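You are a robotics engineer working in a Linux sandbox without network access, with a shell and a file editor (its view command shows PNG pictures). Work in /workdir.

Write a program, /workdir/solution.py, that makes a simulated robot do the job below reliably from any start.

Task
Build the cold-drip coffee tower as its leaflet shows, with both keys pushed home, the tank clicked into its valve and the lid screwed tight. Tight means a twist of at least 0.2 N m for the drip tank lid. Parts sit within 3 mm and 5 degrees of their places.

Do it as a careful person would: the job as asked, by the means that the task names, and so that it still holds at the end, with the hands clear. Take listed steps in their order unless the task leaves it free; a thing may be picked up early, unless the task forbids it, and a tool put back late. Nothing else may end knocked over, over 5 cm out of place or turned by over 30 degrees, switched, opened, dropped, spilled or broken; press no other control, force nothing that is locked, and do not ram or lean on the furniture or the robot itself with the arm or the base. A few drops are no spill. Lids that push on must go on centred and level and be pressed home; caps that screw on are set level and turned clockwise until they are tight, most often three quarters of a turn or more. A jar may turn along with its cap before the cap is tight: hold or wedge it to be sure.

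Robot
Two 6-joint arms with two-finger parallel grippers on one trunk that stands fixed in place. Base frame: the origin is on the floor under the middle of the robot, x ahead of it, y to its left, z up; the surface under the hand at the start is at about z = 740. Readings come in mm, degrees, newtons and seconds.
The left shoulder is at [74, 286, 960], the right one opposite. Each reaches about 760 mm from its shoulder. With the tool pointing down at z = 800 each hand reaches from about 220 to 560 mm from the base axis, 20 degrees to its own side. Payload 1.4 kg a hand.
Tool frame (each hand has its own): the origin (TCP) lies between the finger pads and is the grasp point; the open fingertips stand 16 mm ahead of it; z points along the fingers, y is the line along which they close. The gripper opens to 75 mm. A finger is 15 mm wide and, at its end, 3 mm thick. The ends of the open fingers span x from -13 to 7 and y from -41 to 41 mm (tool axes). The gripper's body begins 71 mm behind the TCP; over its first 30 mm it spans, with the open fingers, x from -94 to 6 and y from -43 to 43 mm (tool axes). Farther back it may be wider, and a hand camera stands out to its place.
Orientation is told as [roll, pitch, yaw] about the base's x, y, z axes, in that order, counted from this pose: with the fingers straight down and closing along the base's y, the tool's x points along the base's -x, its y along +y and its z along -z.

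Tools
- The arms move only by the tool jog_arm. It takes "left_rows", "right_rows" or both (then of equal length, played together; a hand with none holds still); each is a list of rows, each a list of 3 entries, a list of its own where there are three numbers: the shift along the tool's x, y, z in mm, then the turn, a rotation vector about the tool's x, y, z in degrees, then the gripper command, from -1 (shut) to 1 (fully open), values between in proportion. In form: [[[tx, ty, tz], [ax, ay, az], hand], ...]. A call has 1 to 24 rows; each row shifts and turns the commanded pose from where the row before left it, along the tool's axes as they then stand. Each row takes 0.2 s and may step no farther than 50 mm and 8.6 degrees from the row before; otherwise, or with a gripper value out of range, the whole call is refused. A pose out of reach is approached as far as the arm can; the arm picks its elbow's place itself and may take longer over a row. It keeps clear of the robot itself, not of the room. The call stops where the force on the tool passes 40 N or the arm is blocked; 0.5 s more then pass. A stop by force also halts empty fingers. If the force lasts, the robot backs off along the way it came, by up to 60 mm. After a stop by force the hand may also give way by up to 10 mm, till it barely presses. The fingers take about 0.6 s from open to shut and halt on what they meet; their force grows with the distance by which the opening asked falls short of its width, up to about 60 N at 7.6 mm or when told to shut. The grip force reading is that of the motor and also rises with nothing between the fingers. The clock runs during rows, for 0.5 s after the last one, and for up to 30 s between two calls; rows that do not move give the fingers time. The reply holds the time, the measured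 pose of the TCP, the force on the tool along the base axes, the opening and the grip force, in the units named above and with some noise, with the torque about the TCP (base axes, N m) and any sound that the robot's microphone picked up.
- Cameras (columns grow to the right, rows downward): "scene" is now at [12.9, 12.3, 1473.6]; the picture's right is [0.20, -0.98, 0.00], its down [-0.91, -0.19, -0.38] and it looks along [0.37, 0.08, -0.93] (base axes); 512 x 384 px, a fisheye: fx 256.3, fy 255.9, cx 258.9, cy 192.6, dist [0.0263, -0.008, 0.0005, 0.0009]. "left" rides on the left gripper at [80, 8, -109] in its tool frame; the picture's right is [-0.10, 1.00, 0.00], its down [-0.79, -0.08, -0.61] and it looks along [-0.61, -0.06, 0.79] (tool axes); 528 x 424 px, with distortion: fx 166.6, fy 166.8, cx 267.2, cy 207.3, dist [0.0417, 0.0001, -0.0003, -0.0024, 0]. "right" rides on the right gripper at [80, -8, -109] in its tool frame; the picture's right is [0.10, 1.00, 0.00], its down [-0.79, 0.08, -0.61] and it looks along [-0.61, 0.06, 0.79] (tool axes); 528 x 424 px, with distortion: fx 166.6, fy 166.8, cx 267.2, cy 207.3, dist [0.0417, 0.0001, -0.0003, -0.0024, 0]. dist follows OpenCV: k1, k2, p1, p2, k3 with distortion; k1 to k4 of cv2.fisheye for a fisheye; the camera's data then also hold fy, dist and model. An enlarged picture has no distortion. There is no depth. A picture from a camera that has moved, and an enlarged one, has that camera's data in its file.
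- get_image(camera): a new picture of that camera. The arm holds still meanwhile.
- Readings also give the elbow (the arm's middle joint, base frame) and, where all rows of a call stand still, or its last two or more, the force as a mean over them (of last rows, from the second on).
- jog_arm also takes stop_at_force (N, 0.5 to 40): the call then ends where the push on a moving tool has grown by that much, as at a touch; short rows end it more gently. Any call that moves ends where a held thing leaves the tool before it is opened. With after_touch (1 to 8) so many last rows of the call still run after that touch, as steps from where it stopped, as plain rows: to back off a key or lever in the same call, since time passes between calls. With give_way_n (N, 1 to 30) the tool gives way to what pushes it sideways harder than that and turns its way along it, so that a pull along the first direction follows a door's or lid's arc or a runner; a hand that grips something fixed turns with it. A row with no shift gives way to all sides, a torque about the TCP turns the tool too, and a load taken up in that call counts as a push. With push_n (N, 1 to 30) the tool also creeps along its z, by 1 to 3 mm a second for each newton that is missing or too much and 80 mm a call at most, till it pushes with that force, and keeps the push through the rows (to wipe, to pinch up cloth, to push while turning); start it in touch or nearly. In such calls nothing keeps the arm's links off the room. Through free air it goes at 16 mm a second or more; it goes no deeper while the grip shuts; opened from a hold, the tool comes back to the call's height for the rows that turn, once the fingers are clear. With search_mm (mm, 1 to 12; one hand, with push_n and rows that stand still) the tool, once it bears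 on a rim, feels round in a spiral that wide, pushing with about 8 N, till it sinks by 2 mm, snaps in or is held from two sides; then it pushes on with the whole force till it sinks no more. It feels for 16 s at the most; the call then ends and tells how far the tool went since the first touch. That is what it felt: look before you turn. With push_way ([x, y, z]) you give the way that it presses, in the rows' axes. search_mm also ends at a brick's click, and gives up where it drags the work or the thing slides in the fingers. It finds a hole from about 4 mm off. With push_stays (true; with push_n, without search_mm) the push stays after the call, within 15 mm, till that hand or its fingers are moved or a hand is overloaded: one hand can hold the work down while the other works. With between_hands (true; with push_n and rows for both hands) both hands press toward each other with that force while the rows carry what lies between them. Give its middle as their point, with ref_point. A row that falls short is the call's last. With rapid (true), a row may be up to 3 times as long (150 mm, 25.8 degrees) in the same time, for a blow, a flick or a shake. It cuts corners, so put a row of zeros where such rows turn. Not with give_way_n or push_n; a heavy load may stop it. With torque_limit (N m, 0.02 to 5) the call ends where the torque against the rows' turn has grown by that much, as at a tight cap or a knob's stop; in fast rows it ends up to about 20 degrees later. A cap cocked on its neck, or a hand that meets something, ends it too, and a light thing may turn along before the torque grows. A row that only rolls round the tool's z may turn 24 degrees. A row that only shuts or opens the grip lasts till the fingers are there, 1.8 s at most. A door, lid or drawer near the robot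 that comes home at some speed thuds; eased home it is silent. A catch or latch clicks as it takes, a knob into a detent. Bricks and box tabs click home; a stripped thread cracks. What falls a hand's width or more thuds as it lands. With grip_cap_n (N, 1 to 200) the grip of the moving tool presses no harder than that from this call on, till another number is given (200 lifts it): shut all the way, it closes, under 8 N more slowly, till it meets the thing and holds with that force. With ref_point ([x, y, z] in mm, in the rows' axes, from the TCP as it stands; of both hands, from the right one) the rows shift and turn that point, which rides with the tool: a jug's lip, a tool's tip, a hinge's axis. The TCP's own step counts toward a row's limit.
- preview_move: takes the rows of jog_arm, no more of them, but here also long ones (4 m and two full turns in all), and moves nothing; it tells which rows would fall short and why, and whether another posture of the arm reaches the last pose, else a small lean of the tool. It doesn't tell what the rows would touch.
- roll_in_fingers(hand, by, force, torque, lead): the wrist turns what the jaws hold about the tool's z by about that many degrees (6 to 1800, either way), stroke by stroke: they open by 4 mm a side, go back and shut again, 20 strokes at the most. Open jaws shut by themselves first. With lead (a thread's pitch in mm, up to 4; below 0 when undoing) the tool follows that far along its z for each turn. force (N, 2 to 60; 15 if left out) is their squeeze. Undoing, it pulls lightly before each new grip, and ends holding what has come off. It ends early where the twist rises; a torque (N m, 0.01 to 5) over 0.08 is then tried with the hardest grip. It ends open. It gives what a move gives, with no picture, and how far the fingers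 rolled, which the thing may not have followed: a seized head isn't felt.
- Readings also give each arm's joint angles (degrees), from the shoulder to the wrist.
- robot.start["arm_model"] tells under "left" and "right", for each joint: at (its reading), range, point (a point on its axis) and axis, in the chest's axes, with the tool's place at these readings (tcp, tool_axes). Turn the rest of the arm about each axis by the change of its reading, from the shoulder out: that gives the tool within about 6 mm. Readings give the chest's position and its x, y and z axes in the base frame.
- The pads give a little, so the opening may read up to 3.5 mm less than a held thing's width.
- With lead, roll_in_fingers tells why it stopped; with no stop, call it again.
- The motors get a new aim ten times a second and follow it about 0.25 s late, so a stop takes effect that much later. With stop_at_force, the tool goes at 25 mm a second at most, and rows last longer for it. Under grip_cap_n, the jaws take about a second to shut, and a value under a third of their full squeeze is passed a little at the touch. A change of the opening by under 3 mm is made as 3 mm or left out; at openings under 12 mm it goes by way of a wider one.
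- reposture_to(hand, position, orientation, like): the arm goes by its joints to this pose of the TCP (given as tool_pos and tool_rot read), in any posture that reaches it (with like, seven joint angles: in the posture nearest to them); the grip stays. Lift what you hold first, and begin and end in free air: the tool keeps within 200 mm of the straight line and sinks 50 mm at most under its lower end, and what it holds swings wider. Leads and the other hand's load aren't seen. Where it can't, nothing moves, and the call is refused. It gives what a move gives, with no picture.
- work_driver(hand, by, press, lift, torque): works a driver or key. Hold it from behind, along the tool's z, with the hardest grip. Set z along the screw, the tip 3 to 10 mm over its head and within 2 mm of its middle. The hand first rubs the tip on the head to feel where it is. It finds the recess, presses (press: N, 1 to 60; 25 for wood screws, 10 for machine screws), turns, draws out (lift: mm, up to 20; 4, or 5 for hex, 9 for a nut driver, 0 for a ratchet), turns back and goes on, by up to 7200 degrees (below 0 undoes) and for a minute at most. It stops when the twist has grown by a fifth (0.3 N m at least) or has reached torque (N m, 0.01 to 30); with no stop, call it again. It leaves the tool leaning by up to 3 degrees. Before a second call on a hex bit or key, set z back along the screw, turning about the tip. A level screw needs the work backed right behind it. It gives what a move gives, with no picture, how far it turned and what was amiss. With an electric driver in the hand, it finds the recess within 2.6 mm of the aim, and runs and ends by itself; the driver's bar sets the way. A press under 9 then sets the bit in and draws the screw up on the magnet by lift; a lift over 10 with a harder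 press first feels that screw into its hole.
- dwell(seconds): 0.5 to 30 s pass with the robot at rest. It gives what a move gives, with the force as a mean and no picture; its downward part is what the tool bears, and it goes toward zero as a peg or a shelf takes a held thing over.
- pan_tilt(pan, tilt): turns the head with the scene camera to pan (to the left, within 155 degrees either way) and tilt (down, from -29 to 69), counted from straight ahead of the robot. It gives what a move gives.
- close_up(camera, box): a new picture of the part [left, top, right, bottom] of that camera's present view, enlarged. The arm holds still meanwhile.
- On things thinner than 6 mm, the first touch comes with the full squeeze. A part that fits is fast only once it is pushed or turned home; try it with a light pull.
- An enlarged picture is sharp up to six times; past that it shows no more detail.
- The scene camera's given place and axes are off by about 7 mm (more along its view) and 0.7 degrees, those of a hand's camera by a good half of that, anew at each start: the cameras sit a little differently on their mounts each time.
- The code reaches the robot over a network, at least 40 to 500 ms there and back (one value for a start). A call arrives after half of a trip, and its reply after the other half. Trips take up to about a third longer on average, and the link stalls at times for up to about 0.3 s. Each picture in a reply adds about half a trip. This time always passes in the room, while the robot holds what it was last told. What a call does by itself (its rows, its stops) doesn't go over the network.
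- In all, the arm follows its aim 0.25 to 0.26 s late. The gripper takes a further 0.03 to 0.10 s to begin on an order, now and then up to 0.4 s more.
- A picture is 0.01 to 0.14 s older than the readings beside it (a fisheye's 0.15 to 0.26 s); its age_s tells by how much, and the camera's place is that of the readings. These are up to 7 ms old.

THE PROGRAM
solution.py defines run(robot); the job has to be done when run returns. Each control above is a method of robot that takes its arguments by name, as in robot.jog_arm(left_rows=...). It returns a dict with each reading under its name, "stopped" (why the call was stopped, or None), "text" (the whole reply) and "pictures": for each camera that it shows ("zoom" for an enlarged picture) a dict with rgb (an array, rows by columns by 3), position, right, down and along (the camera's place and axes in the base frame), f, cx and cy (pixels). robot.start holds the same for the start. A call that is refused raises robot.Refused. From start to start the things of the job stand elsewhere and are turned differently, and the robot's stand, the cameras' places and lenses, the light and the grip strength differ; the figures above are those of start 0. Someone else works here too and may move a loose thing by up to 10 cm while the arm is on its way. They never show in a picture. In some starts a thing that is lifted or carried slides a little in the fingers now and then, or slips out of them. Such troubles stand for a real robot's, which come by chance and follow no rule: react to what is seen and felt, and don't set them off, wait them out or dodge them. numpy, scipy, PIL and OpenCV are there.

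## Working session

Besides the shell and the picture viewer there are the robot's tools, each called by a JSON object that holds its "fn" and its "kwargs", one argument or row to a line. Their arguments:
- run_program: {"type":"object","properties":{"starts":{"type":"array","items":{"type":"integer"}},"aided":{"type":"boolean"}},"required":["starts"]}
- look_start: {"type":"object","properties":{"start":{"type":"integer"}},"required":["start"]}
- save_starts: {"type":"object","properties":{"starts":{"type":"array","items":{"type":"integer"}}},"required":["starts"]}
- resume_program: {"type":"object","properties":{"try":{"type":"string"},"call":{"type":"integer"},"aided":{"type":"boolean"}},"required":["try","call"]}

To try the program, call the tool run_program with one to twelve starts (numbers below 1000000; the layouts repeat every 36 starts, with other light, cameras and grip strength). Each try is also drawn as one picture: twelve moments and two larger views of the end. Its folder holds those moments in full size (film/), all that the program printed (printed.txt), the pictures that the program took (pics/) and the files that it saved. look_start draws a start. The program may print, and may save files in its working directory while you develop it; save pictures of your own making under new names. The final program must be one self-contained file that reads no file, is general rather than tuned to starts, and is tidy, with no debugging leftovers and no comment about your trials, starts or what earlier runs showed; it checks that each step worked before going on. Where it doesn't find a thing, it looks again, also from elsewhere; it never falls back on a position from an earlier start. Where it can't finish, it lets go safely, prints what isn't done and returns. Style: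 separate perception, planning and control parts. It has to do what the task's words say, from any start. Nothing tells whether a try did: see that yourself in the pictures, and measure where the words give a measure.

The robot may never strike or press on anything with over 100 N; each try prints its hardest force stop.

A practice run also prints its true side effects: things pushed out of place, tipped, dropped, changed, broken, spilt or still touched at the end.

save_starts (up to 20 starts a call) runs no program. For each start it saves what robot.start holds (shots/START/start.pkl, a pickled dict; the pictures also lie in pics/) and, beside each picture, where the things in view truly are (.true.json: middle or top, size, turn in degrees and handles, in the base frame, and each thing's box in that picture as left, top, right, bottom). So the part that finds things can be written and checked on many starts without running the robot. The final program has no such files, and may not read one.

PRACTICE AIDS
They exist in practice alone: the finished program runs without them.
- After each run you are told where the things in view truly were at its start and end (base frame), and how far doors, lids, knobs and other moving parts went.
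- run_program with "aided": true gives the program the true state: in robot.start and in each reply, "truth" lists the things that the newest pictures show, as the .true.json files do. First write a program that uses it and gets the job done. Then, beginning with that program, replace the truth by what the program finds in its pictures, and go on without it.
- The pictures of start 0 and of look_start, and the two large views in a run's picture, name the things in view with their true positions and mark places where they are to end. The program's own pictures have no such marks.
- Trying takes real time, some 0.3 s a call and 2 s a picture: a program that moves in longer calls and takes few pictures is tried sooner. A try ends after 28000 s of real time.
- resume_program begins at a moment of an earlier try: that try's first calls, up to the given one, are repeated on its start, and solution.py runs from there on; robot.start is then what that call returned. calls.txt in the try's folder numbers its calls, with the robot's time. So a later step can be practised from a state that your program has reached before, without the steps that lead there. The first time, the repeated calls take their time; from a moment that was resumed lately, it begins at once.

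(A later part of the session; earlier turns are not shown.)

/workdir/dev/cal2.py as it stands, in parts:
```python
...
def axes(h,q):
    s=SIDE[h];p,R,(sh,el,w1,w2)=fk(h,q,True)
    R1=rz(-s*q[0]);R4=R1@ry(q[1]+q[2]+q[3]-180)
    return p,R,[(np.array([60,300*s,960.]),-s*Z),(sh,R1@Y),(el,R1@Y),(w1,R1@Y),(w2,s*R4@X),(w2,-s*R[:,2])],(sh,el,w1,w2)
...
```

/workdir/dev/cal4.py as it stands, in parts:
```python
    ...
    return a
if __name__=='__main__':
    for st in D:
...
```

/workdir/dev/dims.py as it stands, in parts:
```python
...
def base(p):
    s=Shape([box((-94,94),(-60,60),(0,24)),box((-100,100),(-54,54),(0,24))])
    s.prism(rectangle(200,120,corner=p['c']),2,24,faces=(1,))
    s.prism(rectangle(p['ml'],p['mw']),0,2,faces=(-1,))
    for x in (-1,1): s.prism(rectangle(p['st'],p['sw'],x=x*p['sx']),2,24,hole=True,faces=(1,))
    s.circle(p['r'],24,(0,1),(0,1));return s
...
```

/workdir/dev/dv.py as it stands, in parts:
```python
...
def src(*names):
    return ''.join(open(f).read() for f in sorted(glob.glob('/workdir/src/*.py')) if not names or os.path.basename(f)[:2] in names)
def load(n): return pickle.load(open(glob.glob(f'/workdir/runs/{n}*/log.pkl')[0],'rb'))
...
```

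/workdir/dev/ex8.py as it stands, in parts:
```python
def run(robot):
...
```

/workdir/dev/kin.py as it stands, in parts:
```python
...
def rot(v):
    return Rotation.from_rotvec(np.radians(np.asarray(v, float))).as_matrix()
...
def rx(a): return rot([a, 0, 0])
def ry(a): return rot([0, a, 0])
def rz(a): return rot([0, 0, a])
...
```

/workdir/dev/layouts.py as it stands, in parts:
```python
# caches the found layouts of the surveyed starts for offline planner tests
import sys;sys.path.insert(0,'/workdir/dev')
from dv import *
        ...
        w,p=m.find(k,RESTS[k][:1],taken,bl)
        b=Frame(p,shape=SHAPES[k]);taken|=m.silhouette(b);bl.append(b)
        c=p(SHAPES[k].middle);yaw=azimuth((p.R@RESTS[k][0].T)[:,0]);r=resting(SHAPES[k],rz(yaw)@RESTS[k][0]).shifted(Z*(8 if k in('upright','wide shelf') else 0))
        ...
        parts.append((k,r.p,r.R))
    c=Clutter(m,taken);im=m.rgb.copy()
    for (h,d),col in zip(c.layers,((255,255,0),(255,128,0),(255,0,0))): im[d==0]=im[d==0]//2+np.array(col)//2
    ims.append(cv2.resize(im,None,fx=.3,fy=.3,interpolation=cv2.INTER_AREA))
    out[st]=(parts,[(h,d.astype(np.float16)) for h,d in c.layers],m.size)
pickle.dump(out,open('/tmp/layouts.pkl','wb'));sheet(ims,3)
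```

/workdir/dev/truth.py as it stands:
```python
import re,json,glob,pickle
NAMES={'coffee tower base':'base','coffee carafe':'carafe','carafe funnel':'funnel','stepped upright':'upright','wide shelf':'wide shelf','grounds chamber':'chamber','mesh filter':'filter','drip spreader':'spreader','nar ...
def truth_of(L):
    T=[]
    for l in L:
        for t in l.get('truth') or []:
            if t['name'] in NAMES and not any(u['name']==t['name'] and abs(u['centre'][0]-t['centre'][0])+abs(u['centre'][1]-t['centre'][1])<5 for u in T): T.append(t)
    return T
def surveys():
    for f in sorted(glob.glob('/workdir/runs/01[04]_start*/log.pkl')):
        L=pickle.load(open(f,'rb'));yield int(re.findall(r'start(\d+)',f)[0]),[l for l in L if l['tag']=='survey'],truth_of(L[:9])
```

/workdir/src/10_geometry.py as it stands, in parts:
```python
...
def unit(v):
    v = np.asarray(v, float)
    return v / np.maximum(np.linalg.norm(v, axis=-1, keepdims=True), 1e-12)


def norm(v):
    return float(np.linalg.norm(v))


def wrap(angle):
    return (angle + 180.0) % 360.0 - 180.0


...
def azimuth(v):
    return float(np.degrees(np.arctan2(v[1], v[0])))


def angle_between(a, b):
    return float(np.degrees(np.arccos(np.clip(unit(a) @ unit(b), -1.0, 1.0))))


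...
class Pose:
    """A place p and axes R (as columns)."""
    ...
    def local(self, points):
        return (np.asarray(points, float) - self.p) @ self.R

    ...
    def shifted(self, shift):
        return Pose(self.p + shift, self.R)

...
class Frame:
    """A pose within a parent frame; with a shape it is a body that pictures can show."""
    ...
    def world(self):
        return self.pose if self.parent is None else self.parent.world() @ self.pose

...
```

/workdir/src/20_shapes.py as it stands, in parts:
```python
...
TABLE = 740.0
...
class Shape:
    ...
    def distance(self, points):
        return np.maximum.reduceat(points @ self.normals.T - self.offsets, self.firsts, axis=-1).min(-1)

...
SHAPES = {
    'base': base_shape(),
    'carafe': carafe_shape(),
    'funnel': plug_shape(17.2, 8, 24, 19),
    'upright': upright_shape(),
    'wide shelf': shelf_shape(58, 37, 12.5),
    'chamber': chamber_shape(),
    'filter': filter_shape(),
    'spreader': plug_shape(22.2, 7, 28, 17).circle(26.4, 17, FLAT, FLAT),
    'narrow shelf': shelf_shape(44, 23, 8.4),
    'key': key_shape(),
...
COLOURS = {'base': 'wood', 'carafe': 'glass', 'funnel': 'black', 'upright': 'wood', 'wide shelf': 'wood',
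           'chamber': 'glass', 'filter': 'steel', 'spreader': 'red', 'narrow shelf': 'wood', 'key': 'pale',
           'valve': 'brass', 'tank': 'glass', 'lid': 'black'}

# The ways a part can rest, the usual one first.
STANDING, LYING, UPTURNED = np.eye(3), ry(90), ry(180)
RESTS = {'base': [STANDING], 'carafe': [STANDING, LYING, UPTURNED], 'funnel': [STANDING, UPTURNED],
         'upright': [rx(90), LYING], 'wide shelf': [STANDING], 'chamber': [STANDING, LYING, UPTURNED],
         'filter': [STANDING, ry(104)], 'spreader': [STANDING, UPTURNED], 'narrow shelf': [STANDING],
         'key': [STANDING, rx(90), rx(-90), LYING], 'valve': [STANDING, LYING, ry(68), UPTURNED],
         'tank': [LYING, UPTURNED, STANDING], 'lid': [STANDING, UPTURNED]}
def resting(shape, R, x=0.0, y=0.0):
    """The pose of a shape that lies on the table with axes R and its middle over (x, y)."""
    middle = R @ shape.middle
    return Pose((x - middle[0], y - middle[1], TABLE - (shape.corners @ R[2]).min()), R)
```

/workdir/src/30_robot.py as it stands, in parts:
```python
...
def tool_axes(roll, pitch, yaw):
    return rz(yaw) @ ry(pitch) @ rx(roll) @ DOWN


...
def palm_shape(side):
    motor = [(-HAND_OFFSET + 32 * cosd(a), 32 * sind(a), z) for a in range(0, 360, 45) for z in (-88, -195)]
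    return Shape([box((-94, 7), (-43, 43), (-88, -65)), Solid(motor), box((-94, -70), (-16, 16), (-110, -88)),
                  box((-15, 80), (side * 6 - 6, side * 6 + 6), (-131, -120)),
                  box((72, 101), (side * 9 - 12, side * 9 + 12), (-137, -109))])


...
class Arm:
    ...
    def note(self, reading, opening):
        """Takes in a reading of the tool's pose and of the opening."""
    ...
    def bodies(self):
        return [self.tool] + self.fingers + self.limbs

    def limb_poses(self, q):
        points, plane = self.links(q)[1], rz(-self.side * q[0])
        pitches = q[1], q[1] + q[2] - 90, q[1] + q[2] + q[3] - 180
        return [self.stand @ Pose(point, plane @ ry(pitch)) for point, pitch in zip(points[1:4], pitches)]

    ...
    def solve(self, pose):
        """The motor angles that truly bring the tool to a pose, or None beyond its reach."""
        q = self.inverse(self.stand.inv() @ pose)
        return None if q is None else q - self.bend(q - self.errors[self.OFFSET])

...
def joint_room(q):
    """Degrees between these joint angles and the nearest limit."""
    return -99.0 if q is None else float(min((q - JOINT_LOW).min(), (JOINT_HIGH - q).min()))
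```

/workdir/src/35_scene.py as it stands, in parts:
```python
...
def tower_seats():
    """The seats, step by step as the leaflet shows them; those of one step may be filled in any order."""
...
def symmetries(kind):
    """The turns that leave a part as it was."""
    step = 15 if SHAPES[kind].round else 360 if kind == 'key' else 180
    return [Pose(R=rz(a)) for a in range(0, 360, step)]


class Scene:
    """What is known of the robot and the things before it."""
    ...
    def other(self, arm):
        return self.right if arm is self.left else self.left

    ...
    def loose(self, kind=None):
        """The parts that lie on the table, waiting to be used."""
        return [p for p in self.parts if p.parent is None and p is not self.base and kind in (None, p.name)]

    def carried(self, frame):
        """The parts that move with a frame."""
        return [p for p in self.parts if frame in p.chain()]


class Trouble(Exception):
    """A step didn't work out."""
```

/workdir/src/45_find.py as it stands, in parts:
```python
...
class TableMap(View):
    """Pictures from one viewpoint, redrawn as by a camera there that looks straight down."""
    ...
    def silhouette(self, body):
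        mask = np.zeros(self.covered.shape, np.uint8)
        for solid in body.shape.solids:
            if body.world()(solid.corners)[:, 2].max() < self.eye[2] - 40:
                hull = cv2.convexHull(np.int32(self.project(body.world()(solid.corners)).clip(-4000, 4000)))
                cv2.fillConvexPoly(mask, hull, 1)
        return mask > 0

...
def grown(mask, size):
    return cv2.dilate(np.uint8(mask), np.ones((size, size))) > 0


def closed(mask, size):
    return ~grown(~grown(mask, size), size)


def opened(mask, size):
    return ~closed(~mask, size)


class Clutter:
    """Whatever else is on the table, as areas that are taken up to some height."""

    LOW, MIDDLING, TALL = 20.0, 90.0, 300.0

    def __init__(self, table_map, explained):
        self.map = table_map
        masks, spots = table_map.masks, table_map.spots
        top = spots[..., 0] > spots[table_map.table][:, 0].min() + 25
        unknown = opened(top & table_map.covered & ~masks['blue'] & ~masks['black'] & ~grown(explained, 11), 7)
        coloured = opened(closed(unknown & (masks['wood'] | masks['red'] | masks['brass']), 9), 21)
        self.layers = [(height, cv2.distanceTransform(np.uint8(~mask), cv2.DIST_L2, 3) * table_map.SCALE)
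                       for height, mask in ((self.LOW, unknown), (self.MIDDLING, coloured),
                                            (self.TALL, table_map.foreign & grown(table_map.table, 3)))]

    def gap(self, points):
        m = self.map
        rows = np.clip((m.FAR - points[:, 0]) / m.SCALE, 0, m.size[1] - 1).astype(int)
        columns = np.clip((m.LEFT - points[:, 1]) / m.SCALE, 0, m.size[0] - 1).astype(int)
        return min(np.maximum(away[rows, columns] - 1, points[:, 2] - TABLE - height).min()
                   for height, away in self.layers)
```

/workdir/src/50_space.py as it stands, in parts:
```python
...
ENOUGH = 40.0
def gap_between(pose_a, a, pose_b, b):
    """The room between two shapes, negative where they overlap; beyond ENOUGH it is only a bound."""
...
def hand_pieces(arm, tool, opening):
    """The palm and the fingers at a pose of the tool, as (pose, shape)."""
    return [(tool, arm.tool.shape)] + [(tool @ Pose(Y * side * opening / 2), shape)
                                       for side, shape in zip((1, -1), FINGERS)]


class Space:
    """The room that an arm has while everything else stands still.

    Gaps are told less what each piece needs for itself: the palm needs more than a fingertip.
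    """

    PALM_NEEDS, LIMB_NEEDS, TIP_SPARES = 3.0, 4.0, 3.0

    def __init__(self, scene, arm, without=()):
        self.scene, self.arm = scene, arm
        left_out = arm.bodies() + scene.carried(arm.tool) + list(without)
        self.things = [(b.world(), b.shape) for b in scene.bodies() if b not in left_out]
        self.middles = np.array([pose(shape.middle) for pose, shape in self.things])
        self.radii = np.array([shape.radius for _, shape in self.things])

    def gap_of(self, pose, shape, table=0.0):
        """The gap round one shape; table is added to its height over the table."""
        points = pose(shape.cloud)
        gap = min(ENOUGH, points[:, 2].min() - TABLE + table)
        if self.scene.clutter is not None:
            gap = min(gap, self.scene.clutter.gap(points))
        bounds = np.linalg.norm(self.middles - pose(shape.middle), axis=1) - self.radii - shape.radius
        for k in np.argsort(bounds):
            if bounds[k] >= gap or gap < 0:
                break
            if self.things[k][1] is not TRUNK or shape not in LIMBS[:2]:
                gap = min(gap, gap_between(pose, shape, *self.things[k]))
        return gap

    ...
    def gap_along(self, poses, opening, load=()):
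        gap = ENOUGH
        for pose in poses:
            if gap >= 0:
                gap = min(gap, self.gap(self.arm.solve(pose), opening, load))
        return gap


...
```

View /tmp/m.png

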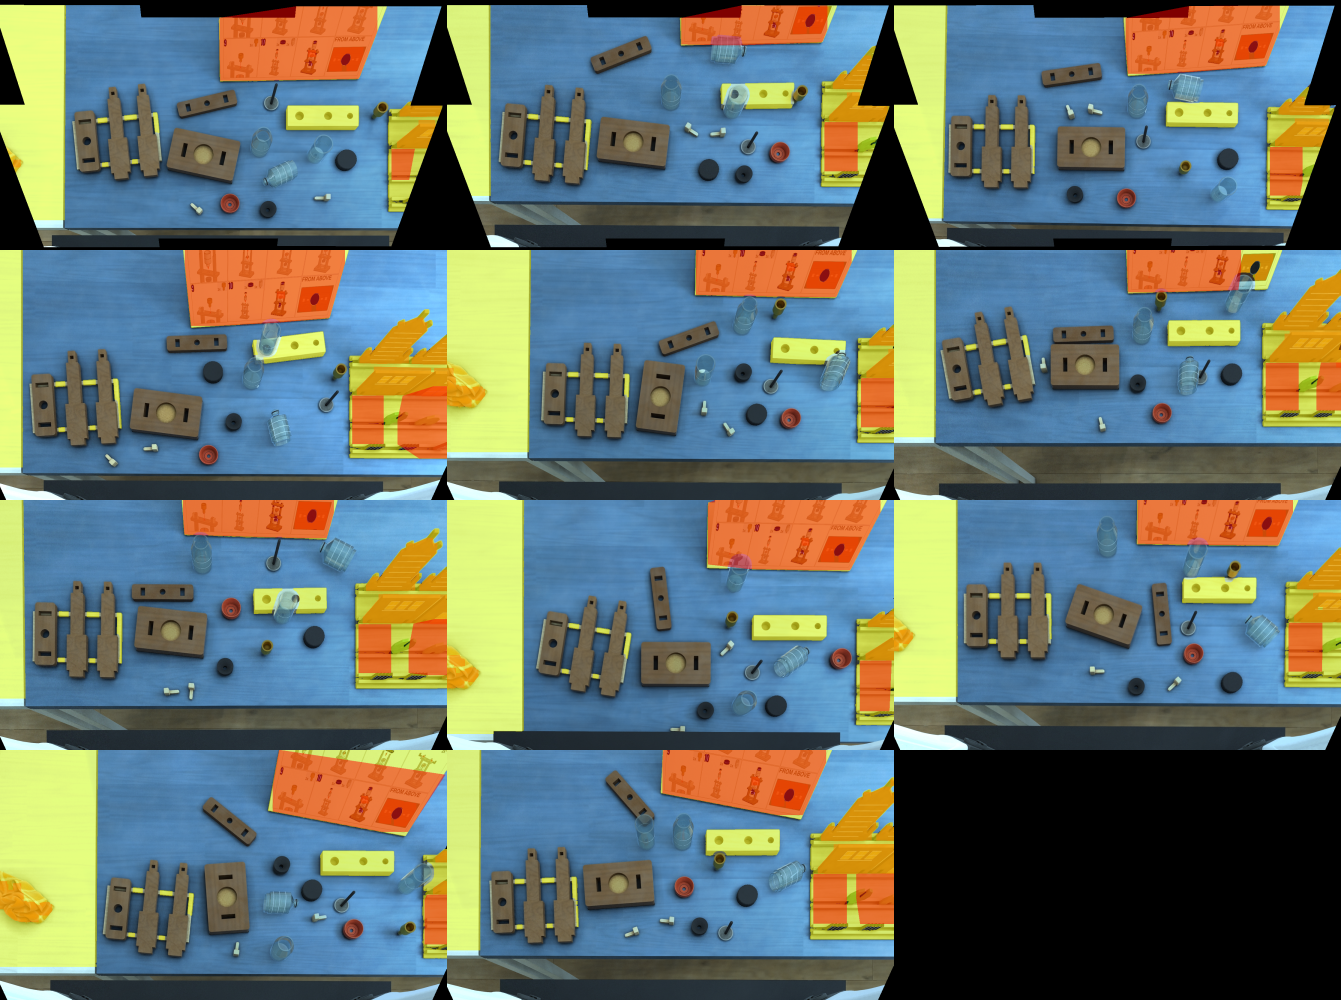

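```bash
cd /workdir; python3 - <<'EOF'
s=open('src/45_find.py').read()
a=s.index('class Clutter:')
s=s[:a]+'''class Clutter:
    """Whatever else is on the table, as areas that are taken up to some height."""

    BATTEN, LOW, MIDDLING, TALL = 8.0, 20.0, 80.0, 300.0

    def __init__(self, table_map, parts):
        masks, ahead = table_map.masks, table_map.spots[..., 0]
        explained = np.any([table_map.silhouette(p) for p in parts], axis=0)
        rack = grown(np.any([table_map.silhouette(p) for p in parts if p.name in RACKED], axis=0), 71)
        unknown = table_map.covered & ~masks['blue'] & ~masks['black'] & (ahead > ahead[table_map.table].min() + 25)
        battens = opened(unknown & rack & ~grown(explained, 5), 3)
        unknown = opened(unknown & ~rack & ~grown(explained, 11), 7)
        coloured = opened(closed(unknown & (masks['wood'] | masks['red'] | masks['brass']), 9), 21)
        big = table_map.foreign & grown(table_map.table, 3)
        tall = big & (ahead > 640)
        tall |= unknown & (cv2.dilate(np.uint8(tall), np.ones((1, 241))) > 0)
        self.layers = [(height, cv2.distanceTransform(np.uint8(~mask), cv2.DIST_L2, 3) * TableMap.SCALE)
                       for height, mask in ((self.BATTEN, battens), (self.LOW, unknown),
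                                            (self.MIDDLING, coloured | big), (self.TALL, tall))]
        self.off_table = cv2.distanceTransform(np.uint8(table_map.table), cv2.DIST_L2, 3) * TableMap.SCALE

    def cells(self, points):
        rows, columns = self.off_table.shape
        return (np.clip((TableMap.FAR - points[:, 0]) / TableMap.SCALE, 0, rows - 1).astype(int),
                np.clip((TableMap.LEFT - points[:, 1]) / TableMap.SCALE, 0, columns - 1).astype(int))

    def gap(self, points):
        cells = self.cells(points)
        return min(np.maximum(away[cells] - 1, points[:, 2] - TABLE - height).min() for height, away in self.layers)

    def free_table(self, points):
        """How much bare table there is round the spots under these points."""
        cells = self.cells(points)
        return min(away[cells].min() for away in [self.off_table] + [away for _, away in self.layers])
'''
open('src/45_find.py','w').write(s)
s=open('src/20_shapes.py').read()
s=s.replace('''# The ways a part can rest''','''RACKED = ('upright', 'wide shelf')

# The ways a part can rest''')
open('src/20_shapes.py','w').write(s)
s=open('src/50_space.py').read()
s=s.replace('''class Space:''','''def arm_pieces(arm, q, opening):
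    return hand_pieces(arm, arm.place(q), opening) + list(zip(arm.limb_poses(q), LIMBS))


def backed(tool, distance):
    return tool @ Pose(-Z * distance)


class Space:''')
s=s.replace('''def __init__(self, scene, arm, without=()):''','''def __init__(self, scene, arm, without=(), extra=()):''')
s=s.replace('''if b not in left_out]
''','''if b not in left_out] + list(extra)
''')
s=s.replace('''        gap = min(ENOUGH, points[:, 2].min() - TABLE + table)
        if self.scene.clutter is not None:
            gap = min(gap, self.scene.clutter.gap(points))
''','''        gap = min(ENOUGH, points[:, 2].min() - TABLE + table)
        if self.scene.clutter is not None:
            gap = min(gap, self.scene.clutter.gap(points + Z * table))
''')
open('src/50_space.py','w').write(s)
s=open('dev/layouts.py').read()
s=s.replace("Frame(p,shape=SHAPES[k])","Frame(p,shape=SHAPES[k],name=k)").replace("Clutter(m,taken)","Clutter(m,bl)").replace("((255,255,0),","((0,255,0),(255,255,0),").replace(",m.size)",",c.off_table.astype(np.float16))")
open('dev/layouts.py','w').write(s)
EOF
cat > src/55_grasps.py <<'EOF'


# =============================================================================
# Planning: grasps
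# =============================================================================

class Grasp:
    """A pose of the tool in a part's axes, the width that it closes on, and how poor a hold it gives."""

    def __init__(self, pose, width, cost=0.0):
        self.pose, self.width, self.cost = pose, width, cost

    def opening(self, spare):
        return min(OPEN, self.width + spare)


def pinch(centre, closing, approach, width, bite, cost):
    """The grasp that has the point centre between the fingers, so far ahead of the TCP."""
    R = np.c_[np.cross(closing, approach), closing, approach]
    return Grasp(Pose(np.asarray(centre, float) - R[:, 2] * bite, R), width, cost + 0.12 * max(bite, 0))


def tip_pinch(floor, closing, down, lean, width, cost):
    """A grasp that leans about its closing axis, with the fingertips just short of the point floor."""
    grasp = pinch(floor, closing, rot(closing * lean) @ down, width, 0, cost + (lean / 40) ** 2)
    tips = grasp.pose(FINGERS[0].corners[FINGERS[0].corners[:, 2] > 0] * (1, 0, 1))
    deepest = tips[np.argsort(-tips @ down)[:4]].mean(0)
    grasp.pose.p += floor - deepest - down * ((tips @ down).max() - deepest @ down + 0.3)
    return grasp


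def round_grasps(width, heights, best_tilt=20):
    return [pinch(Z * height, Y, ry(-tilt) @ -Z, width, bite, 0.3 * rank + min(2.0, (wrap(tilt - best_tilt) / 70) ** 2))
            for rank, height in enumerate(heights) for tilt in range(-165, 181, 15) for bite in (0, 5, 9)]


def upright_grasps():
    grasps = []
    for sign, lean, height in itertools.product((1, -1), (0, 15, -15, 30, -30), (70, 100, 138, 155, 175, 200, 225)):
        cost = abs(height - 120) / 60
        grasps.append(tip_pinch(np.array([0, 6, height]), sign * X, Y, lean, 56 if height < 121 else 36, cost + 2))
        if height > 121:
            grasps.append(tip_pinch(np.array([0, 13, height]), sign * X, Y, lean, 36, cost))
    for sign, lean, height in itertools.product((1, -1), (0, 30, 45, 60), (70, 100, 150, 190)):
        grasps.append(pinch((0, 0, height), sign * Y, ry(lean) @ X, 12, 0, abs(height - 100) / 60))
    return grasps


def shelf_grasps(width):
    grasps = [tip_pinch(X * place, Y, -Z, lean, width, 1 + abs(place) / 35)
              for place in (0, 25, -25, 50, -50, 72, -72) for lean in (0, 15, -15, 30, -30, 42, -42)]
    for sign, place, slant in itertools.product((1, -1), (0, 20, -20), (0, 20, -20, 40, -40)):
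        grasps.append(pinch((place, 13 - width / 2, 5), sign * Z, rz(slant) @ Y, 10, 0, abs(slant) / 60 + abs(place) / 50))
    return grasps


def key_grasps():
    grasps = []
    for sign, lean in itertools.product((1, -1), range(-90, 91, 15)):
        grasps += [pinch((14, 0, 16.5), sign * X, rx(lean) @ -Z, 14, bite, 0) for bite in (0, 3, 6, 9)]
        grasps += [pinch((14, 0, 13), sign * Y, ry(lean) @ -Z, 16, bite, 1.5) for bite in (0, 5)]
    return grasps


def usable(kind, grasps):
    """Those grasps in which only the pads meet the part."""
    def clear(grasp):
        pieces = hand_pieces(Arm('left'), grasp.pose, grasp.width + 6)
        return all(gap_between(*piece, Pose(), SHAPES[kind]) > needed for piece, needed in zip(pieces, (6, 0.4, 0.4)))

    return [grasp for grasp in grasps if clear(grasp)]


GRASPS = {kind: usable(kind, grasps) for kind, grasps in {
    'carafe': round_grasps(58, [38]), 'funnel': round_grasps(48, [13.5]), 'chamber': round_grasps(52, [58, 68]),
    'filter': round_grasps(7.8, [67], 45), 'spreader': round_grasps(56, [12]), 'valve': round_grasps(32, [36]),
    'tank': round_grasps(58, [45, 58], 90), 'lid': round_grasps(58, [7.5, 9.5], 0), 'upright': upright_grasps(),
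    'wide shelf': shelf_grasps(58), 'narrow shelf': shelf_grasps(44), 'key': key_grasps()}.items()}


# =============================================================================
# Planning: getting a part into a hand that can use it
# =============================================================================

class Hold:
    """An arm holding a part at some pose; away is the direction in which the open hand comes and goes."""

    def __init__(self, arm, grasp, pose, cost):
        self.arm, self.grasp, self.pose, self.cost = arm, grasp, pose, cost
        self.tool = pose @ grasp.pose
        self.away, self.opening, self.seat = -self.tool.R[:, 2], grasp.opening(20), None


def posture_cost(q):
    return max(0.0, 18 - joint_room(q)) / 6 + max(0.0, -q[1]) / 12 + (np.abs(q[3:] - (0, 90, 0)) / 110).sum() ** 2 / 2


def tight_cost(gap):
    return max(0.0, 9 - gap) / 3


class Site:
    """A place where a part is taken or set down, and the best hold there for each arm and grasp.

    carry lists the shifts from that place through which the part must be free to go.
    """

    STANDOFF, LEAST_GAP = 55.0, 2.0

    def __init__(self, scene, part, pose, carry, spares=(20, 12, 7), seat=None):
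        self.part, self.carry, self.spares, self.seat = part, carry, spares, seat
        self.poses = [pose @ turn for turn in symmetries(part.name)]
        moving = scene.carried(part) + [body for arm in scene.arms for body in arm.bodies()]
        self.spaces = {arm: Space(scene, arm, moving) for arm in scene.arms}
        self.reached, self.checked = {}, {}

    def reachable(self, arm, grasp):
        """The holds that the arm's joints allow, cheapest first."""
        if (arm, grasp) not in self.reached:
            holds = []
            for pose in self.poses:
                if pose.R[2] @ grasp.pose.R[:, 2] < 0.35:
                    q = arm.solve(pose @ grasp.pose)
                    if joint_room(q) > 3:
                        holds.append(Hold(arm, grasp, pose, posture_cost(q)))
            self.reached[arm, grasp] = sorted(holds, key=lambda h: h.cost)
        return self.reached[arm, grasp]

    def bound(self, arm, grasp):
        return min((hold.cost for hold in self.reachable(arm, grasp)), default=math.inf)

    def hold(self, arm, grasp):
        """The cheapest hold that is free of everything, or None."""
        if (arm, grasp) not in self.checked:
            best = None
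            for hold in self.reachable(arm, grasp):
                if best is not None and best.cost <= hold.cost + 0.2:
                    break
                hold = Hold(arm, grasp, hold.pose, hold.cost)
                if self.check(hold) and (best is None or hold.cost < best.cost):
                    best = hold
            self.checked[arm, grasp] = best
        return self.checked[arm, grasp]

    def check(self, hold):
        """Whether there is room for a hold; settles its opening, its way in and its cost."""
        space, hold.seat = self.spaces[hold.arm], self.seat
        gap = space.gap_along([hold.tool.shifted(shift) for shift in [0 * Z] + self.carry], hold.grasp.width)
        if gap < self.LEAST_GAP:
            return False
        options = []
        for rank, spare in enumerate(self.spares):
            opening = hold.grasp.opening(spare)
            for away in (-hold.tool.R[:, 2], unit(Z - hold.tool.R[:, 2]), Z):
                if abs(away @ hold.tool.R[:, 1]) < 0.05 and away @ hold.tool.R[:, 2] < -0.3:
                    way = [hold.tool.shifted(away * self.STANDOFF * share) for share in (0, 1, 0.3, 0.6)]
                    room = min(gap, space.gap_along(way, opening))
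                    if room >= self.LEAST_GAP:
                        options.append((tight_cost(room) + 0.7 * rank, opening, away))
                        break
            if options and options[-1][0] < 0.7 * (rank + 1) + tight_cost(gap):
                break
        if options:
            cost, hold.opening, hold.away = min(options, key=lambda o: o[0])
            hold.cost += cost
        return bool(options)


def table_site(scene, part, pose):
    return Site(scene, part, pose, [Z * 15, Z * 35])


def seat_site(scene, part, seat):
    place = scene.base.world() @ seat.pose
    back = -scene.base.world().R @ seat.way
    short = KEY_LEFT_OUT if seat.kind == 'key' else 0.0
    carry = [back * (d - short) for d in np.linspace(seat.depth + 20, short, 2 + int(seat.depth / 40), endpoint=False)]
    return Site(scene, part, place.shifted(back * short), carry, (12, 7), seat)


KEY_LEFT_OUT = 12.0


class Purpose:
    """What a part is fetched for: the sites where it may go, and the arms and grasps that will do."""

    def __init__(self, sites, arms, grasps):
        self.sites, self.arms, self.grasps = sites, arms, grasps

    def bound(self, arm, grasp):
        return min((site.bound(arm, grasp) for site in self.sites), default=0.0) + grasp.cost

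    def hold(self, arm, grasp):
        """The best hold at any of the sites, or None."""
        holds = [site.hold(arm, grasp) for site in self.sites] if self.sites else [Hold(arm, grasp, Pose(), 0.0)]
        return min((h for h in holds if h is not None and arm in self.arms), key=lambda h: h.cost, default=None)

    def ways(self, site=None, enough=1):
        """The cheapest (cost, arm, grasp) that will do, and that can take the part from a site if one is given."""
        bounds = [(self.bound(arm, grasp), arm, grasp) for arm in self.arms for grasp in self.grasps]
        bounds = [(cost + (site.bound(arm, grasp) if site else 0), arm, grasp)
                  for cost, arm, grasp in bounds if cost < math.inf]
        found = []
        for bound, arm, grasp in sorted(bounds, key=lambda b: b[0]):
            if bound == math.inf or len(found) >= enough and bound > found[enough - 1][0] - 0.2:
                break
            first = site.hold(arm, grasp) if site else Hold(arm, grasp, Pose(), 0.0)
            last = first and self.hold(arm, grasp)
            if last:
                found = sorted(found + [(first.cost + last.cost + grasp.cost, arm, grasp)], key=lambda f: f[0])
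        return found[:enough]


class Meeting:
    """Two hands at one part: the holder's angles and the other hand's poses in the part's axes."""

    def __init__(self, scene, part, holder, grasp):
        self.scene, self.part, self.holder, self.grasp = scene, part, holder, grasp
        self.guest = scene.other(holder)
        self.load = [(grasp.pose.inv() @ part.world().inv() @ p.world(), p.shape) for p in scene.carried(part)]
        self.moving = scene.carried(part) + [body for arm in scene.arms for body in arm.bodies()]
        random = np.random.default_rng(1)
        self.offers = []
        for _ in range(2500):
            R = tool_axes(0, random.uniform(-110, 5), random.uniform(-110, 50) * holder.side) @ rz(random.uniform(-180, 180))
            tool = Pose(random.uniform((300, -200, 820), (520, 200, 1020)), R)
            q = holder.solve(tool)
            if joint_room(q) > 8 and q[1] > -15:
                self.offers.append((posture_cost(q) + (tool.p[2] - 820) / 120, q, tool @ grasp.pose.inv()))

    def hands_fit(self, poses, opening):
        """The gap between the holder's hand and the guest's at these poses."""
        return min(gap_between(*a, *b) for pose in poses for a in hand_pieces(self.guest, pose, opening)
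                   for b in hand_pieces(self.holder, self.grasp.pose, self.grasp.opening(12)))

    def arrange(self, poses, opening, preference=lambda pose: 0.0):
        """The best (cost, holder's angles) at which the guest can go through these poses, or None."""
        options = []
        for cost, q, pose in self.offers:
            cost += preference(pose)
            for k, step in enumerate(poses):
                angles = self.guest.solve(pose @ step) if cost < math.inf else None
                cost = cost + posture_cost(angles) / len(poses) if joint_room(angles) > 5 else math.inf
                if cost == math.inf:
                    break
            else:
                options.append((cost, q, pose))
        alone = Space(self.scene, self.holder, self.moving)
        for cost, q, pose in sorted(options, key=lambda o: o[0])[:40]:
            leaving = [backed(pose @ self.grasp.pose, Site.STANDOFF)]
            if alone.gap(q, self.grasp.width, self.load) > 20 and alone.gap_along(leaving, self.grasp.opening(12)) > 12:
                limbs = arm_pieces(self.holder, q, self.grasp.width)[3:]
                if Space(self.scene, self.guest, self.moving, limbs).gap_along([pose @ p for p in poses], opening) > 15:
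                    return cost, q
        return None


class Planner:
    """Chooses picks, and where the arm that reaches a part can't use it, a handover or a stop on the table."""

    def __init__(self, scene):
        self.scene = scene

    def pick(self, part, purpose):
        """The best hold with which to take a part off the table."""
        site = table_site(self.scene, part, part.world())
        direct = purpose.ways(site)
        if direct:
            return site.hold(*direct[0][1:])
        free = [arm for arm in self.scene.arms if arm.held is None]
        picks = [site.hold(arm, grasp) for _, arm, grasp in Purpose([], free, GRASPS[part.name]).ways(site, 12)]
        for change in self.changes(part):
            for hold in picks[:4] + picks[4::2]:
                if change(part, hold.arm, hold.grasp, purpose):
                    return hold
        if picks:
            return picks[0]
        raise Trouble('the %s is out of reach' % part.name)

    def changes(self, part):
        """The ways to change the hold on a part, the better one first."""
        return (self.handover, self.stopover)[::1 if COLOURS[part.name] == 'wood' else -1]

    def handover(self, part, arm, grasp, purpose):
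        """The giver's angles and the taker's grasp, or None."""
        taker = self.scene.other(arm)
        if taker.held is not None or taker not in purpose.arms:
            return None
        meeting, options = Meeting(self.scene, part, arm, grasp), []
        for cost, _, wanted in Purpose(purpose.sites, [taker], purpose.grasps).ways(enough=14):
            for turn in symmetries(part.name)[::3 if part.shape.round else 1]:
                take = Grasp(turn @ wanted.pose, wanted.width, wanted.cost)
                poses = [take.pose, backed(take.pose, 25), backed(take.pose, Site.STANDOFF)]
                leaving = [grasp.pose @ backed(grasp.pose, d).inv() @ take.pose for d in (25, Site.STANDOFF)]
                gap = meeting.hands_fit(poses + leaving, take.opening(20))
                if gap > 5:
                    options.append((cost + tight_cost(gap), take, poses[::2]))
        best = None
        for cost, take, poses in sorted(options, key=lambda o: o[0])[:14]:
            if best and cost + 2.5 > best[0]:
                break
            found = meeting.arrange(poses, take.opening(20))
            if found and (best is None or cost + found[0] < best[0]):
                best = (cost + found[0], found[1], take)
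        return best and best[1:]

    def stopover(self, part, arm, grasp, purpose=None):
        """A hold that sets the part down on the table, from where it can be taken for its purpose, or None."""
        best = None
        for count, (room, pose) in enumerate(self.bare_places(part)):
            if count > (12 if best else 70):
                break
            site = table_site(self.scene, part, pose)
            put = site.hold(arm, grasp)
            onward = put and (purpose.ways(site) if purpose else [(0.0,)])
            if onward:
                cost = put.cost + onward[0][0] + room
                if best is None or cost < best[0]:
                    best = (cost, put)
        return best and best[1]

    def bare_places(self, part):
        """(cost, pose) for the part on bare table before the robot, the roomier first."""
        others = [(p.world(), p.shape) for p in self.scene.parts if p not in self.scene.carried(part)]
        rest, places = RESTS[part.name][0], []
        turns = [0] if part.shape.round and rest is STANDING else range(0, 360 if part.name in ('key', 'tank') else 180, 45)
        for x, y, yaw in itertools.product(range(230, 560, 30), range(-270, 271, 30), turns):
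            pose = resting(part.shape, rz(yaw) @ rest, x, y)
            points = pose(part.shape.corners[::max(1, len(part.shape.corners) // 16)])
            room = self.scene.clutter.free_table(points)
            if room > 15:
                room = min([room] + [shape.distance(at.local(pose(part.shape.cloud[::5]))).min() for at, shape in others
                                     if norm(at(shape.middle) - pose.p) < shape.radius + 2 * part.shape.radius + 60])
            if room > 15:
                places.append((max(0.0, 60 - room) / 15 + math.hypot(x - 330, y) / 150, pose))
        return sorted(places, key=lambda p: p[0])
EOF
cat > dev/tplan.py <<'EOF'
import sys;sys.path.insert(0,'/workdir/dev')
from dv import *
t0=time.time();exec(src('00','10','20','30','35','40','45','50','55'));print('load %.1f'%(time.time()-t0),{k:len(v) for k,v in GRASPS.items()})
np.set_printoptions(precision=0,suppress=True,linewidth=200)
D=pickle.load(open('/tmp/layouts.pkl','rb'))
def scene_of(st):
    parts,layers,off=D[st];s=Scene();s.parts=[Frame(Pose(p,R),shape=SHAPES[k],name=k) for k,p,R in parts];s.base=s.parts[0]
    c=Clutter.__new__(Clutter);c.layers=[(h,d.astype(np.float32)) for h,d in layers];c.off_table=off.astype(np.float32);s.clutter=c
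    for a in s.arms: a.note(Pose([170,560*a.side,980],tool_axes(0,0,60*a.side)),75)
    return s
def tilt(h): return '%s t%.0f w%.0f@%s c%.1f'%(h.arm.name[0],angle_between(h.tool.R[:,2],-Z),h.grasp.width,h.grasp.pose.p,h.cost)
if __name__=='__main__':
  for st in ([int(a) for a in sys.argv[1:]] or D):
    s=scene_of(st);P=Planner(s);print('== start',st,s.base.pose.p,round(azimuth(s.base.pose.R[:,0])))
    for step in tower_seats():
        for _ in step:
            t=time.time();part=s.loose(step[0].kind)[-1];log=[]
            grasps=GRASPS[part.name]
            if part.name=='tank': grasps=[g for g in grasps if abs(g.pose.R[2,2])<0.3]
            pur=Purpose([seat_site(s,part,x) for x in step if x.part is None],s.arms,grasps);end=None
            try:
              for n in range(3):
                h=P.pick(part,pur);log.append('pick '+tilt(h));arm,g=h.arm,h.grasp
                end=pur.hold(arm,g) if g in grasps else None
                if end: break
                for ch in P.changes(part):
                    r=ch(part,arm,g,pur)
                    if r: break
                if not r: ch=P.stopover;r=ch(part,arm,g)
                if not r: log.append('STUCK');break
                if ch==P.handover: log.append('hand %s'%arm.place(r[0]).p);end=pur.hold(s.other(arm),r[1]);break
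                log.append('put %s'%r.pose.p[:2]);part.pose=r.pose
            except Trouble as e: log.append('TROUBLE '+str(e)+str(part.pose.p))
            seat=end.seat if end else [x for x in step if x.part is None][0]
            print('  %-12s %4.1fs'%(part.name,time.time()-t),' | '.join(log),'->',tilt(end) if end else 'FAIL',flush=True)
            seat.part=part;part.parent=s.base;part.pose=seat.pose
EOF
timeout 300 python3 dev/layouts.py; timeout 500 python3 dev/tplan.py 0 5
```

```text
load 5.1 {'carafe': 72, 'funnel': 72, 'chamber': 131, 'filter': 53, 'spreader': 72, 'valve': 72, 'tank': 144, 'lid': 144, 'upright': 126, 'wide shelf': 72, 'narrow shelf': 72, 'key': 68}
== start 0 [405.  48. 740.] 78
  carafe        0.2s pick r t30 w58@[ 0.  0. 38.] c0.0 -> r t30 w58@[ 0.  0. 38.] c0.0
  funnel        4.1s pick r t15 w48@[-2.  0. 22.] c0.4 -> r t15 w48@[-2.  0. 22.] c2.1
  upright       0.2s pick l t15 w56@[  0. -11. 105.] c2.6 -> l t75 w56@[  0. -11. 105.] c1.2
  upright       1.3s pick l t0 w36@[  0.  -3. 138.] c1.7 | hand [ 329. -149.  852.] -> r t60 w12@[  0.   0. 190.] c1.0
  wide shelf   327.1s pick l t0 w58@[ 0.  0. 16.] c2.0 | put [290. 270.] | pick l t0 w58@[ 0.  0. 16.] c2.3 | put [290. 270.] | pick l t0 w58@[ 0.  0. 16.] c2.3 | put [290. 270.] -> FAIL
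  chamber       1.9s pick r t45 w52@[ 4.  0. 62.] c1.0 -> r t45 w52@[ 4.  0. 62.] c4.7
Still running in the background as job /tmp/bash_jobs.1000/d0a796ab4707 (pid 4036).
```

```bash
cd /workdir; cat /tmp/bash_jobs.1000/d0a796ab4707/stdout | tail -30; cat /tmp/bash_jobs.1000/d0a796ab4707/rc 2>/dev/null; pkill -f tplan.py; ls src
```

```text
load 5.1 {'carafe': 72, 'funnel': 72, 'chamber': 131, 'filter': 53, 'spreader': 72, 'valve': 72, 'tank': 144, 'lid': 144, 'upright': 126, 'wide shelf': 72, 'narrow shelf': 72, 'key': 68}
== start 0 [405.  48. 740.] 78
  carafe        0.2s pick r t30 w58@[ 0.  0. 38.] c0.0 -> r t30 w58@[ 0.  0. 38.] c0.0
  funnel        4.1s pick r t15 w48@[-2.  0. 22.] c0.4 -> r t15 w48@[-2.  0. 22.] c2.1
  upright       0.2s pick l t15 w56@[  0. -11. 105.] c2.6 -> l t75 w56@[  0. -11. 105.] c1.2
  upright       1.3s pick l t0 w36@[  0.  -3. 138.] c1.7 | hand [ 329. -149.  852.] -> r t60 w12@[  0.   0. 190.] c1.0
  wide shelf   327.1s pick l t0 w58@[ 0.  0. 16.] c2.0 | put [290. 270.] | pick l t0 w58@[ 0.  0. 16.] c2.3 | put [290. 270.] | pick l t0 w58@[ 0.  0. 16.] c2.3 | put [290. 270.] -> FAIL
  chamber       1.9s pick r t45 w52@[ 4.  0. 62.] c1.0 -> r t45 w52@[ 4.  0. 62.] c4.7
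124
00_head.py
10_geometry.py
20_shapes.py
30_robot.py
35_scene.py
40_fit.py
45_find.py
50_space.py
55_grasps.py
```

```bash
cd /workdir; cat > /tmp/p.py <<'EOF'
import sys;sys.path.insert(0,'/workdir/dev')
from tplan import *
print({k:(len(v.cloud),len(v.offsets)) for k,v in SHAPES.items()},[(len(v.cloud),len(v.offsets)) for v in FINGERS+LIMBS+[TRUNK,palm_shape(1)]])
s=scene_of(0)
for step in tower_seats()[:3]:
    for seat in step:
        part=s.loose(seat.kind)[-1];part.parent=s.base;part.pose=seat.pose
part=s.loose('wide shelf')[0];site=seat_site(s,part,tower_seats()[3][0]);print(site.carry)
import cProfile
def f():
  for a in s.arms:
    for g in GRASPS['wide shelf']:
        if g.width>10: continue
        for h in site.reachable(a,g):
            sp=site.spaces[a]
            print(a.name,g.pose.p,g.pose.R[:,1],g.pose.R[:,2]*10,'%.1f'%h.cost,[round(sp.gap(a.solve(h.tool.shifted(c)),10)) for c in [0*Z]+site.carry],site.check(h))
cProfile.run('f()',sort='tottime')
EOF
timeout 200 python3 /tmp/p.py | head -70
```

```text
load 4.7 {'carafe': 72, 'funnel': 72, 'chamber': 131, 'filter': 53, 'spreader': 72, 'valve': 72, 'tank': 144, 'lid': 144, 'upright': 126, 'wide shelf': 72, 'narrow shelf': 72, 'key': 68}
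{'base': (292, 12), 'carafe': (160, 52), 'funnel': (80, 52), 'upright': (224, 24), 'wide shelf': (216, 12), 'chamber': (160, 36), 'filter': (160, 36), 'spreader': (80, 52), 'narrow shelf': (200, 12), 'key': (44, 12), 'valve': (112, 52), 'tank': (240, 86), 'lid': (48, 18)} [(157, 22), (157, 22), (66, 40), (71, 46), (46, 46), (104, 12), (364, 34)]
[array([  0.,   0., 174.]), array([  0.,   0., 139.]), array([  0.,   0., 105.]), array([ 0.,  0., 70.]), array([ 0.,  0., 35.])]
right [  0. -16.   5.] [0. 0. 1.] [ 0. 10.  0.] 4.7 [13, 23, 19, 19, 13, 13] False
right [-20. -16.   5.] [0. 0. 1.] [ 0. 10.  0.] 4.0 [16, 25, 25, 22, 18, 18] False
right [  0. -16.   5.] [-0. -0. -1.] [ 0. 10.  0.] 3.7 [14, 23, 19, 19, 19, 19] False
right [  0. -16.   5.] [-0. -0. -1.] [-3.  9.  0.] 3.9 [15, 30, 27, 18, 16, 16] False
right [ 20. -16.   5.] [-0. -0. -1.] [ 0. 10.  0.] 3.7 [16, 25, 25, 25, 25, 24] False
right [ 20. -16.   5.] [-0. -0. -1.] [-3.  9.  0.] 4.6 [11, 21, 19, 18, 11, 11] False
right [-20. -16.   5.] [-0. -0. -1.] [ 0. 10.  0.] 3.7 [3, 14, 10, 8, 8, 8] False
right [-20. -16.   5.] [-0. -0. -1.] [-3.  9.  0.] 3.2 [10, 15, 13, 12, 12, 12] False
         171687 function calls (171615 primitive calls) in 0.296 seconds

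   Ordered by: internal time

   ncalls  tottime  percall  cumtime  percall filename:lineno(function)
    15964    0.041    0.000    0.041    0.000 {method 'reduce' of 'numpy.ufunc' objects}
     2217    0.030    0.000    0.170    0.000 <string>:1044(gap_between)
     6682    0.026    0.000    0.075    0.000 <string>:204(distance)
     6682    0.026    0.000    0.026    0.000 {method 'reduceat' of 'numpy.ufunc' objects}
     3460    0.022    0.000    0.027    0.000 <string>:1029(<genexpr>)
     4826    0.017    0.000    0.018    0.000 <string>:93(__call__)
     3659    0.013    0.000    0.019    0.000 <string>:90(__matmul__)
    19578    0.012    0.000    0.012    0.000 {built-in method numpy.array}
      692    0.011    0.000    0.234    0.000 <string>:1087(gap_of)
      366    0.010    0.000    0.018    0.000 <string>:512(links)
     3442    0.010    0.000    0.011    0.000 <string>:96(local)
     2449    0.007    0.000    0.011    0.000 <string>:99(inv)
      692    0.006    0.000    0.013    0.000 <string>:1022(cells)
    12750    0.005    0.000    0.036    0.000 {method 'min' of 'numpy.ndarray' objects}
     7610    0.004    0.000    0.012    0.000 <string>:86(__init__)
      232    0.004    0.000    0.006    0.000 <string>:528(inverse)
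    12750    0.003    0.000    0.030    0.000 _methods.py:45(_amin)
     1384    0.003    0.000    0.003    0.000 _methods.py:98(_clip)
      244    0.003    0.000    0.022    0.000 <string>:507(limb_poses)
      708    0.003    0.000    0.005    0.000 _linalg.py:2623(norm)
     7779    0.002    0.000    0.030    0.000 {built-in method builtins.min}
     1830    0.002    0.000    0.005    0.000 <string>:65(ry)
     9016    0.002    0.000    0.002    0.000 {built-in method numpy.asarray}
      128    0.002    0.000    0.275    0.002 <string>:1101(gap)
      294    0.002    0.000    0.004    0.000 <string>:547(load)
     1384    0.001    0.000    0.006    0.000 fromnumeric.py:2241(clip)
     1208    0.001    0.000    0.003    0.000 <string>:70(rz)
     1176    0.001    0.000    0.001    0.000 <string>:36(sind)
      122    0.001    0.000    0.004    0.000 <string>:1058(hand_pieces)
     2076    0.001    0.000    0.006    0.000 fromnumeric.py:51(_wrapfunc)
     2458    0.001    0.000    0.014    0.000 {method 'sum' of 'numpy.ndarray' objects}
      294    0.001    0.000    0.005    0.000 <string>:555(bend)
     1384    0.001    0.000    0.001    0.000 {method 'astype' of 'numpy.ndarray' objects}
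      882    0.001    0.000    0.001    0.000 <string>:40(cosd)
      692    0.001    0.000    0.001    0.000 {method 'argsort' of 'numpy.ndarray' objects}
     3808    0.001    0.000    0.001    0.000 {built-in method math.cos}
      232    0.001    0.000    0.012    0.000 <string>:562(solve)
      692    0.001    0.000    0.042    0.000 <string>:1027(gap)
      244    0.001    0.000    0.001    0.000 _twodim_base_impl.py:176(eye)
     2458    0.001    0.000    0.013    0.000 _methods.py:49(_sum)
     3950    0.001    0.000    0.001    0.000 {built-in method builtins.len}
        8    0.001    0.000    0.172    0.022 <string>:1368(check)
     3808    0.001    0.000    0.001    0.000 {built-in method math.sin}
     1384    0.001    0.000    0.004    0.000 {method 'clip' of 'numpy.ndarray' objects}
       24    0.001    0.000    0.001    0.000 arrayprint.py:1001(fillFormat)
     2649    0.001    0.000    0.001    0.000 {built-in method builtins.max}
      692    0.001    0.000    0.002    0.000 fromnumeric.py:1129(argsort)
       52    0.001    0.000    0.006    0.000 <string>:1340(reachable)
      240    0.000    0.000    0.001    0.000 <string>:579(joint_room)
        1    0.000    0.000    0.296    0.296 p.py:10(f)
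      366    0.000    0.000    0.001    0.000 <string>:60(rx)
     2076    0.000    0.000    0.000    0.000 {built-in method builtins.getattr}
     1152    0.000    0.000    0.000    0.000 {built-in method math.atan2}
    96/24    0.000    0.000    0.001    0.000 arrayprint.py:851(recurser)Exception ignored on flushing sys.stdout:
BrokenPipeError: [Errno 32] Broken pipe
```

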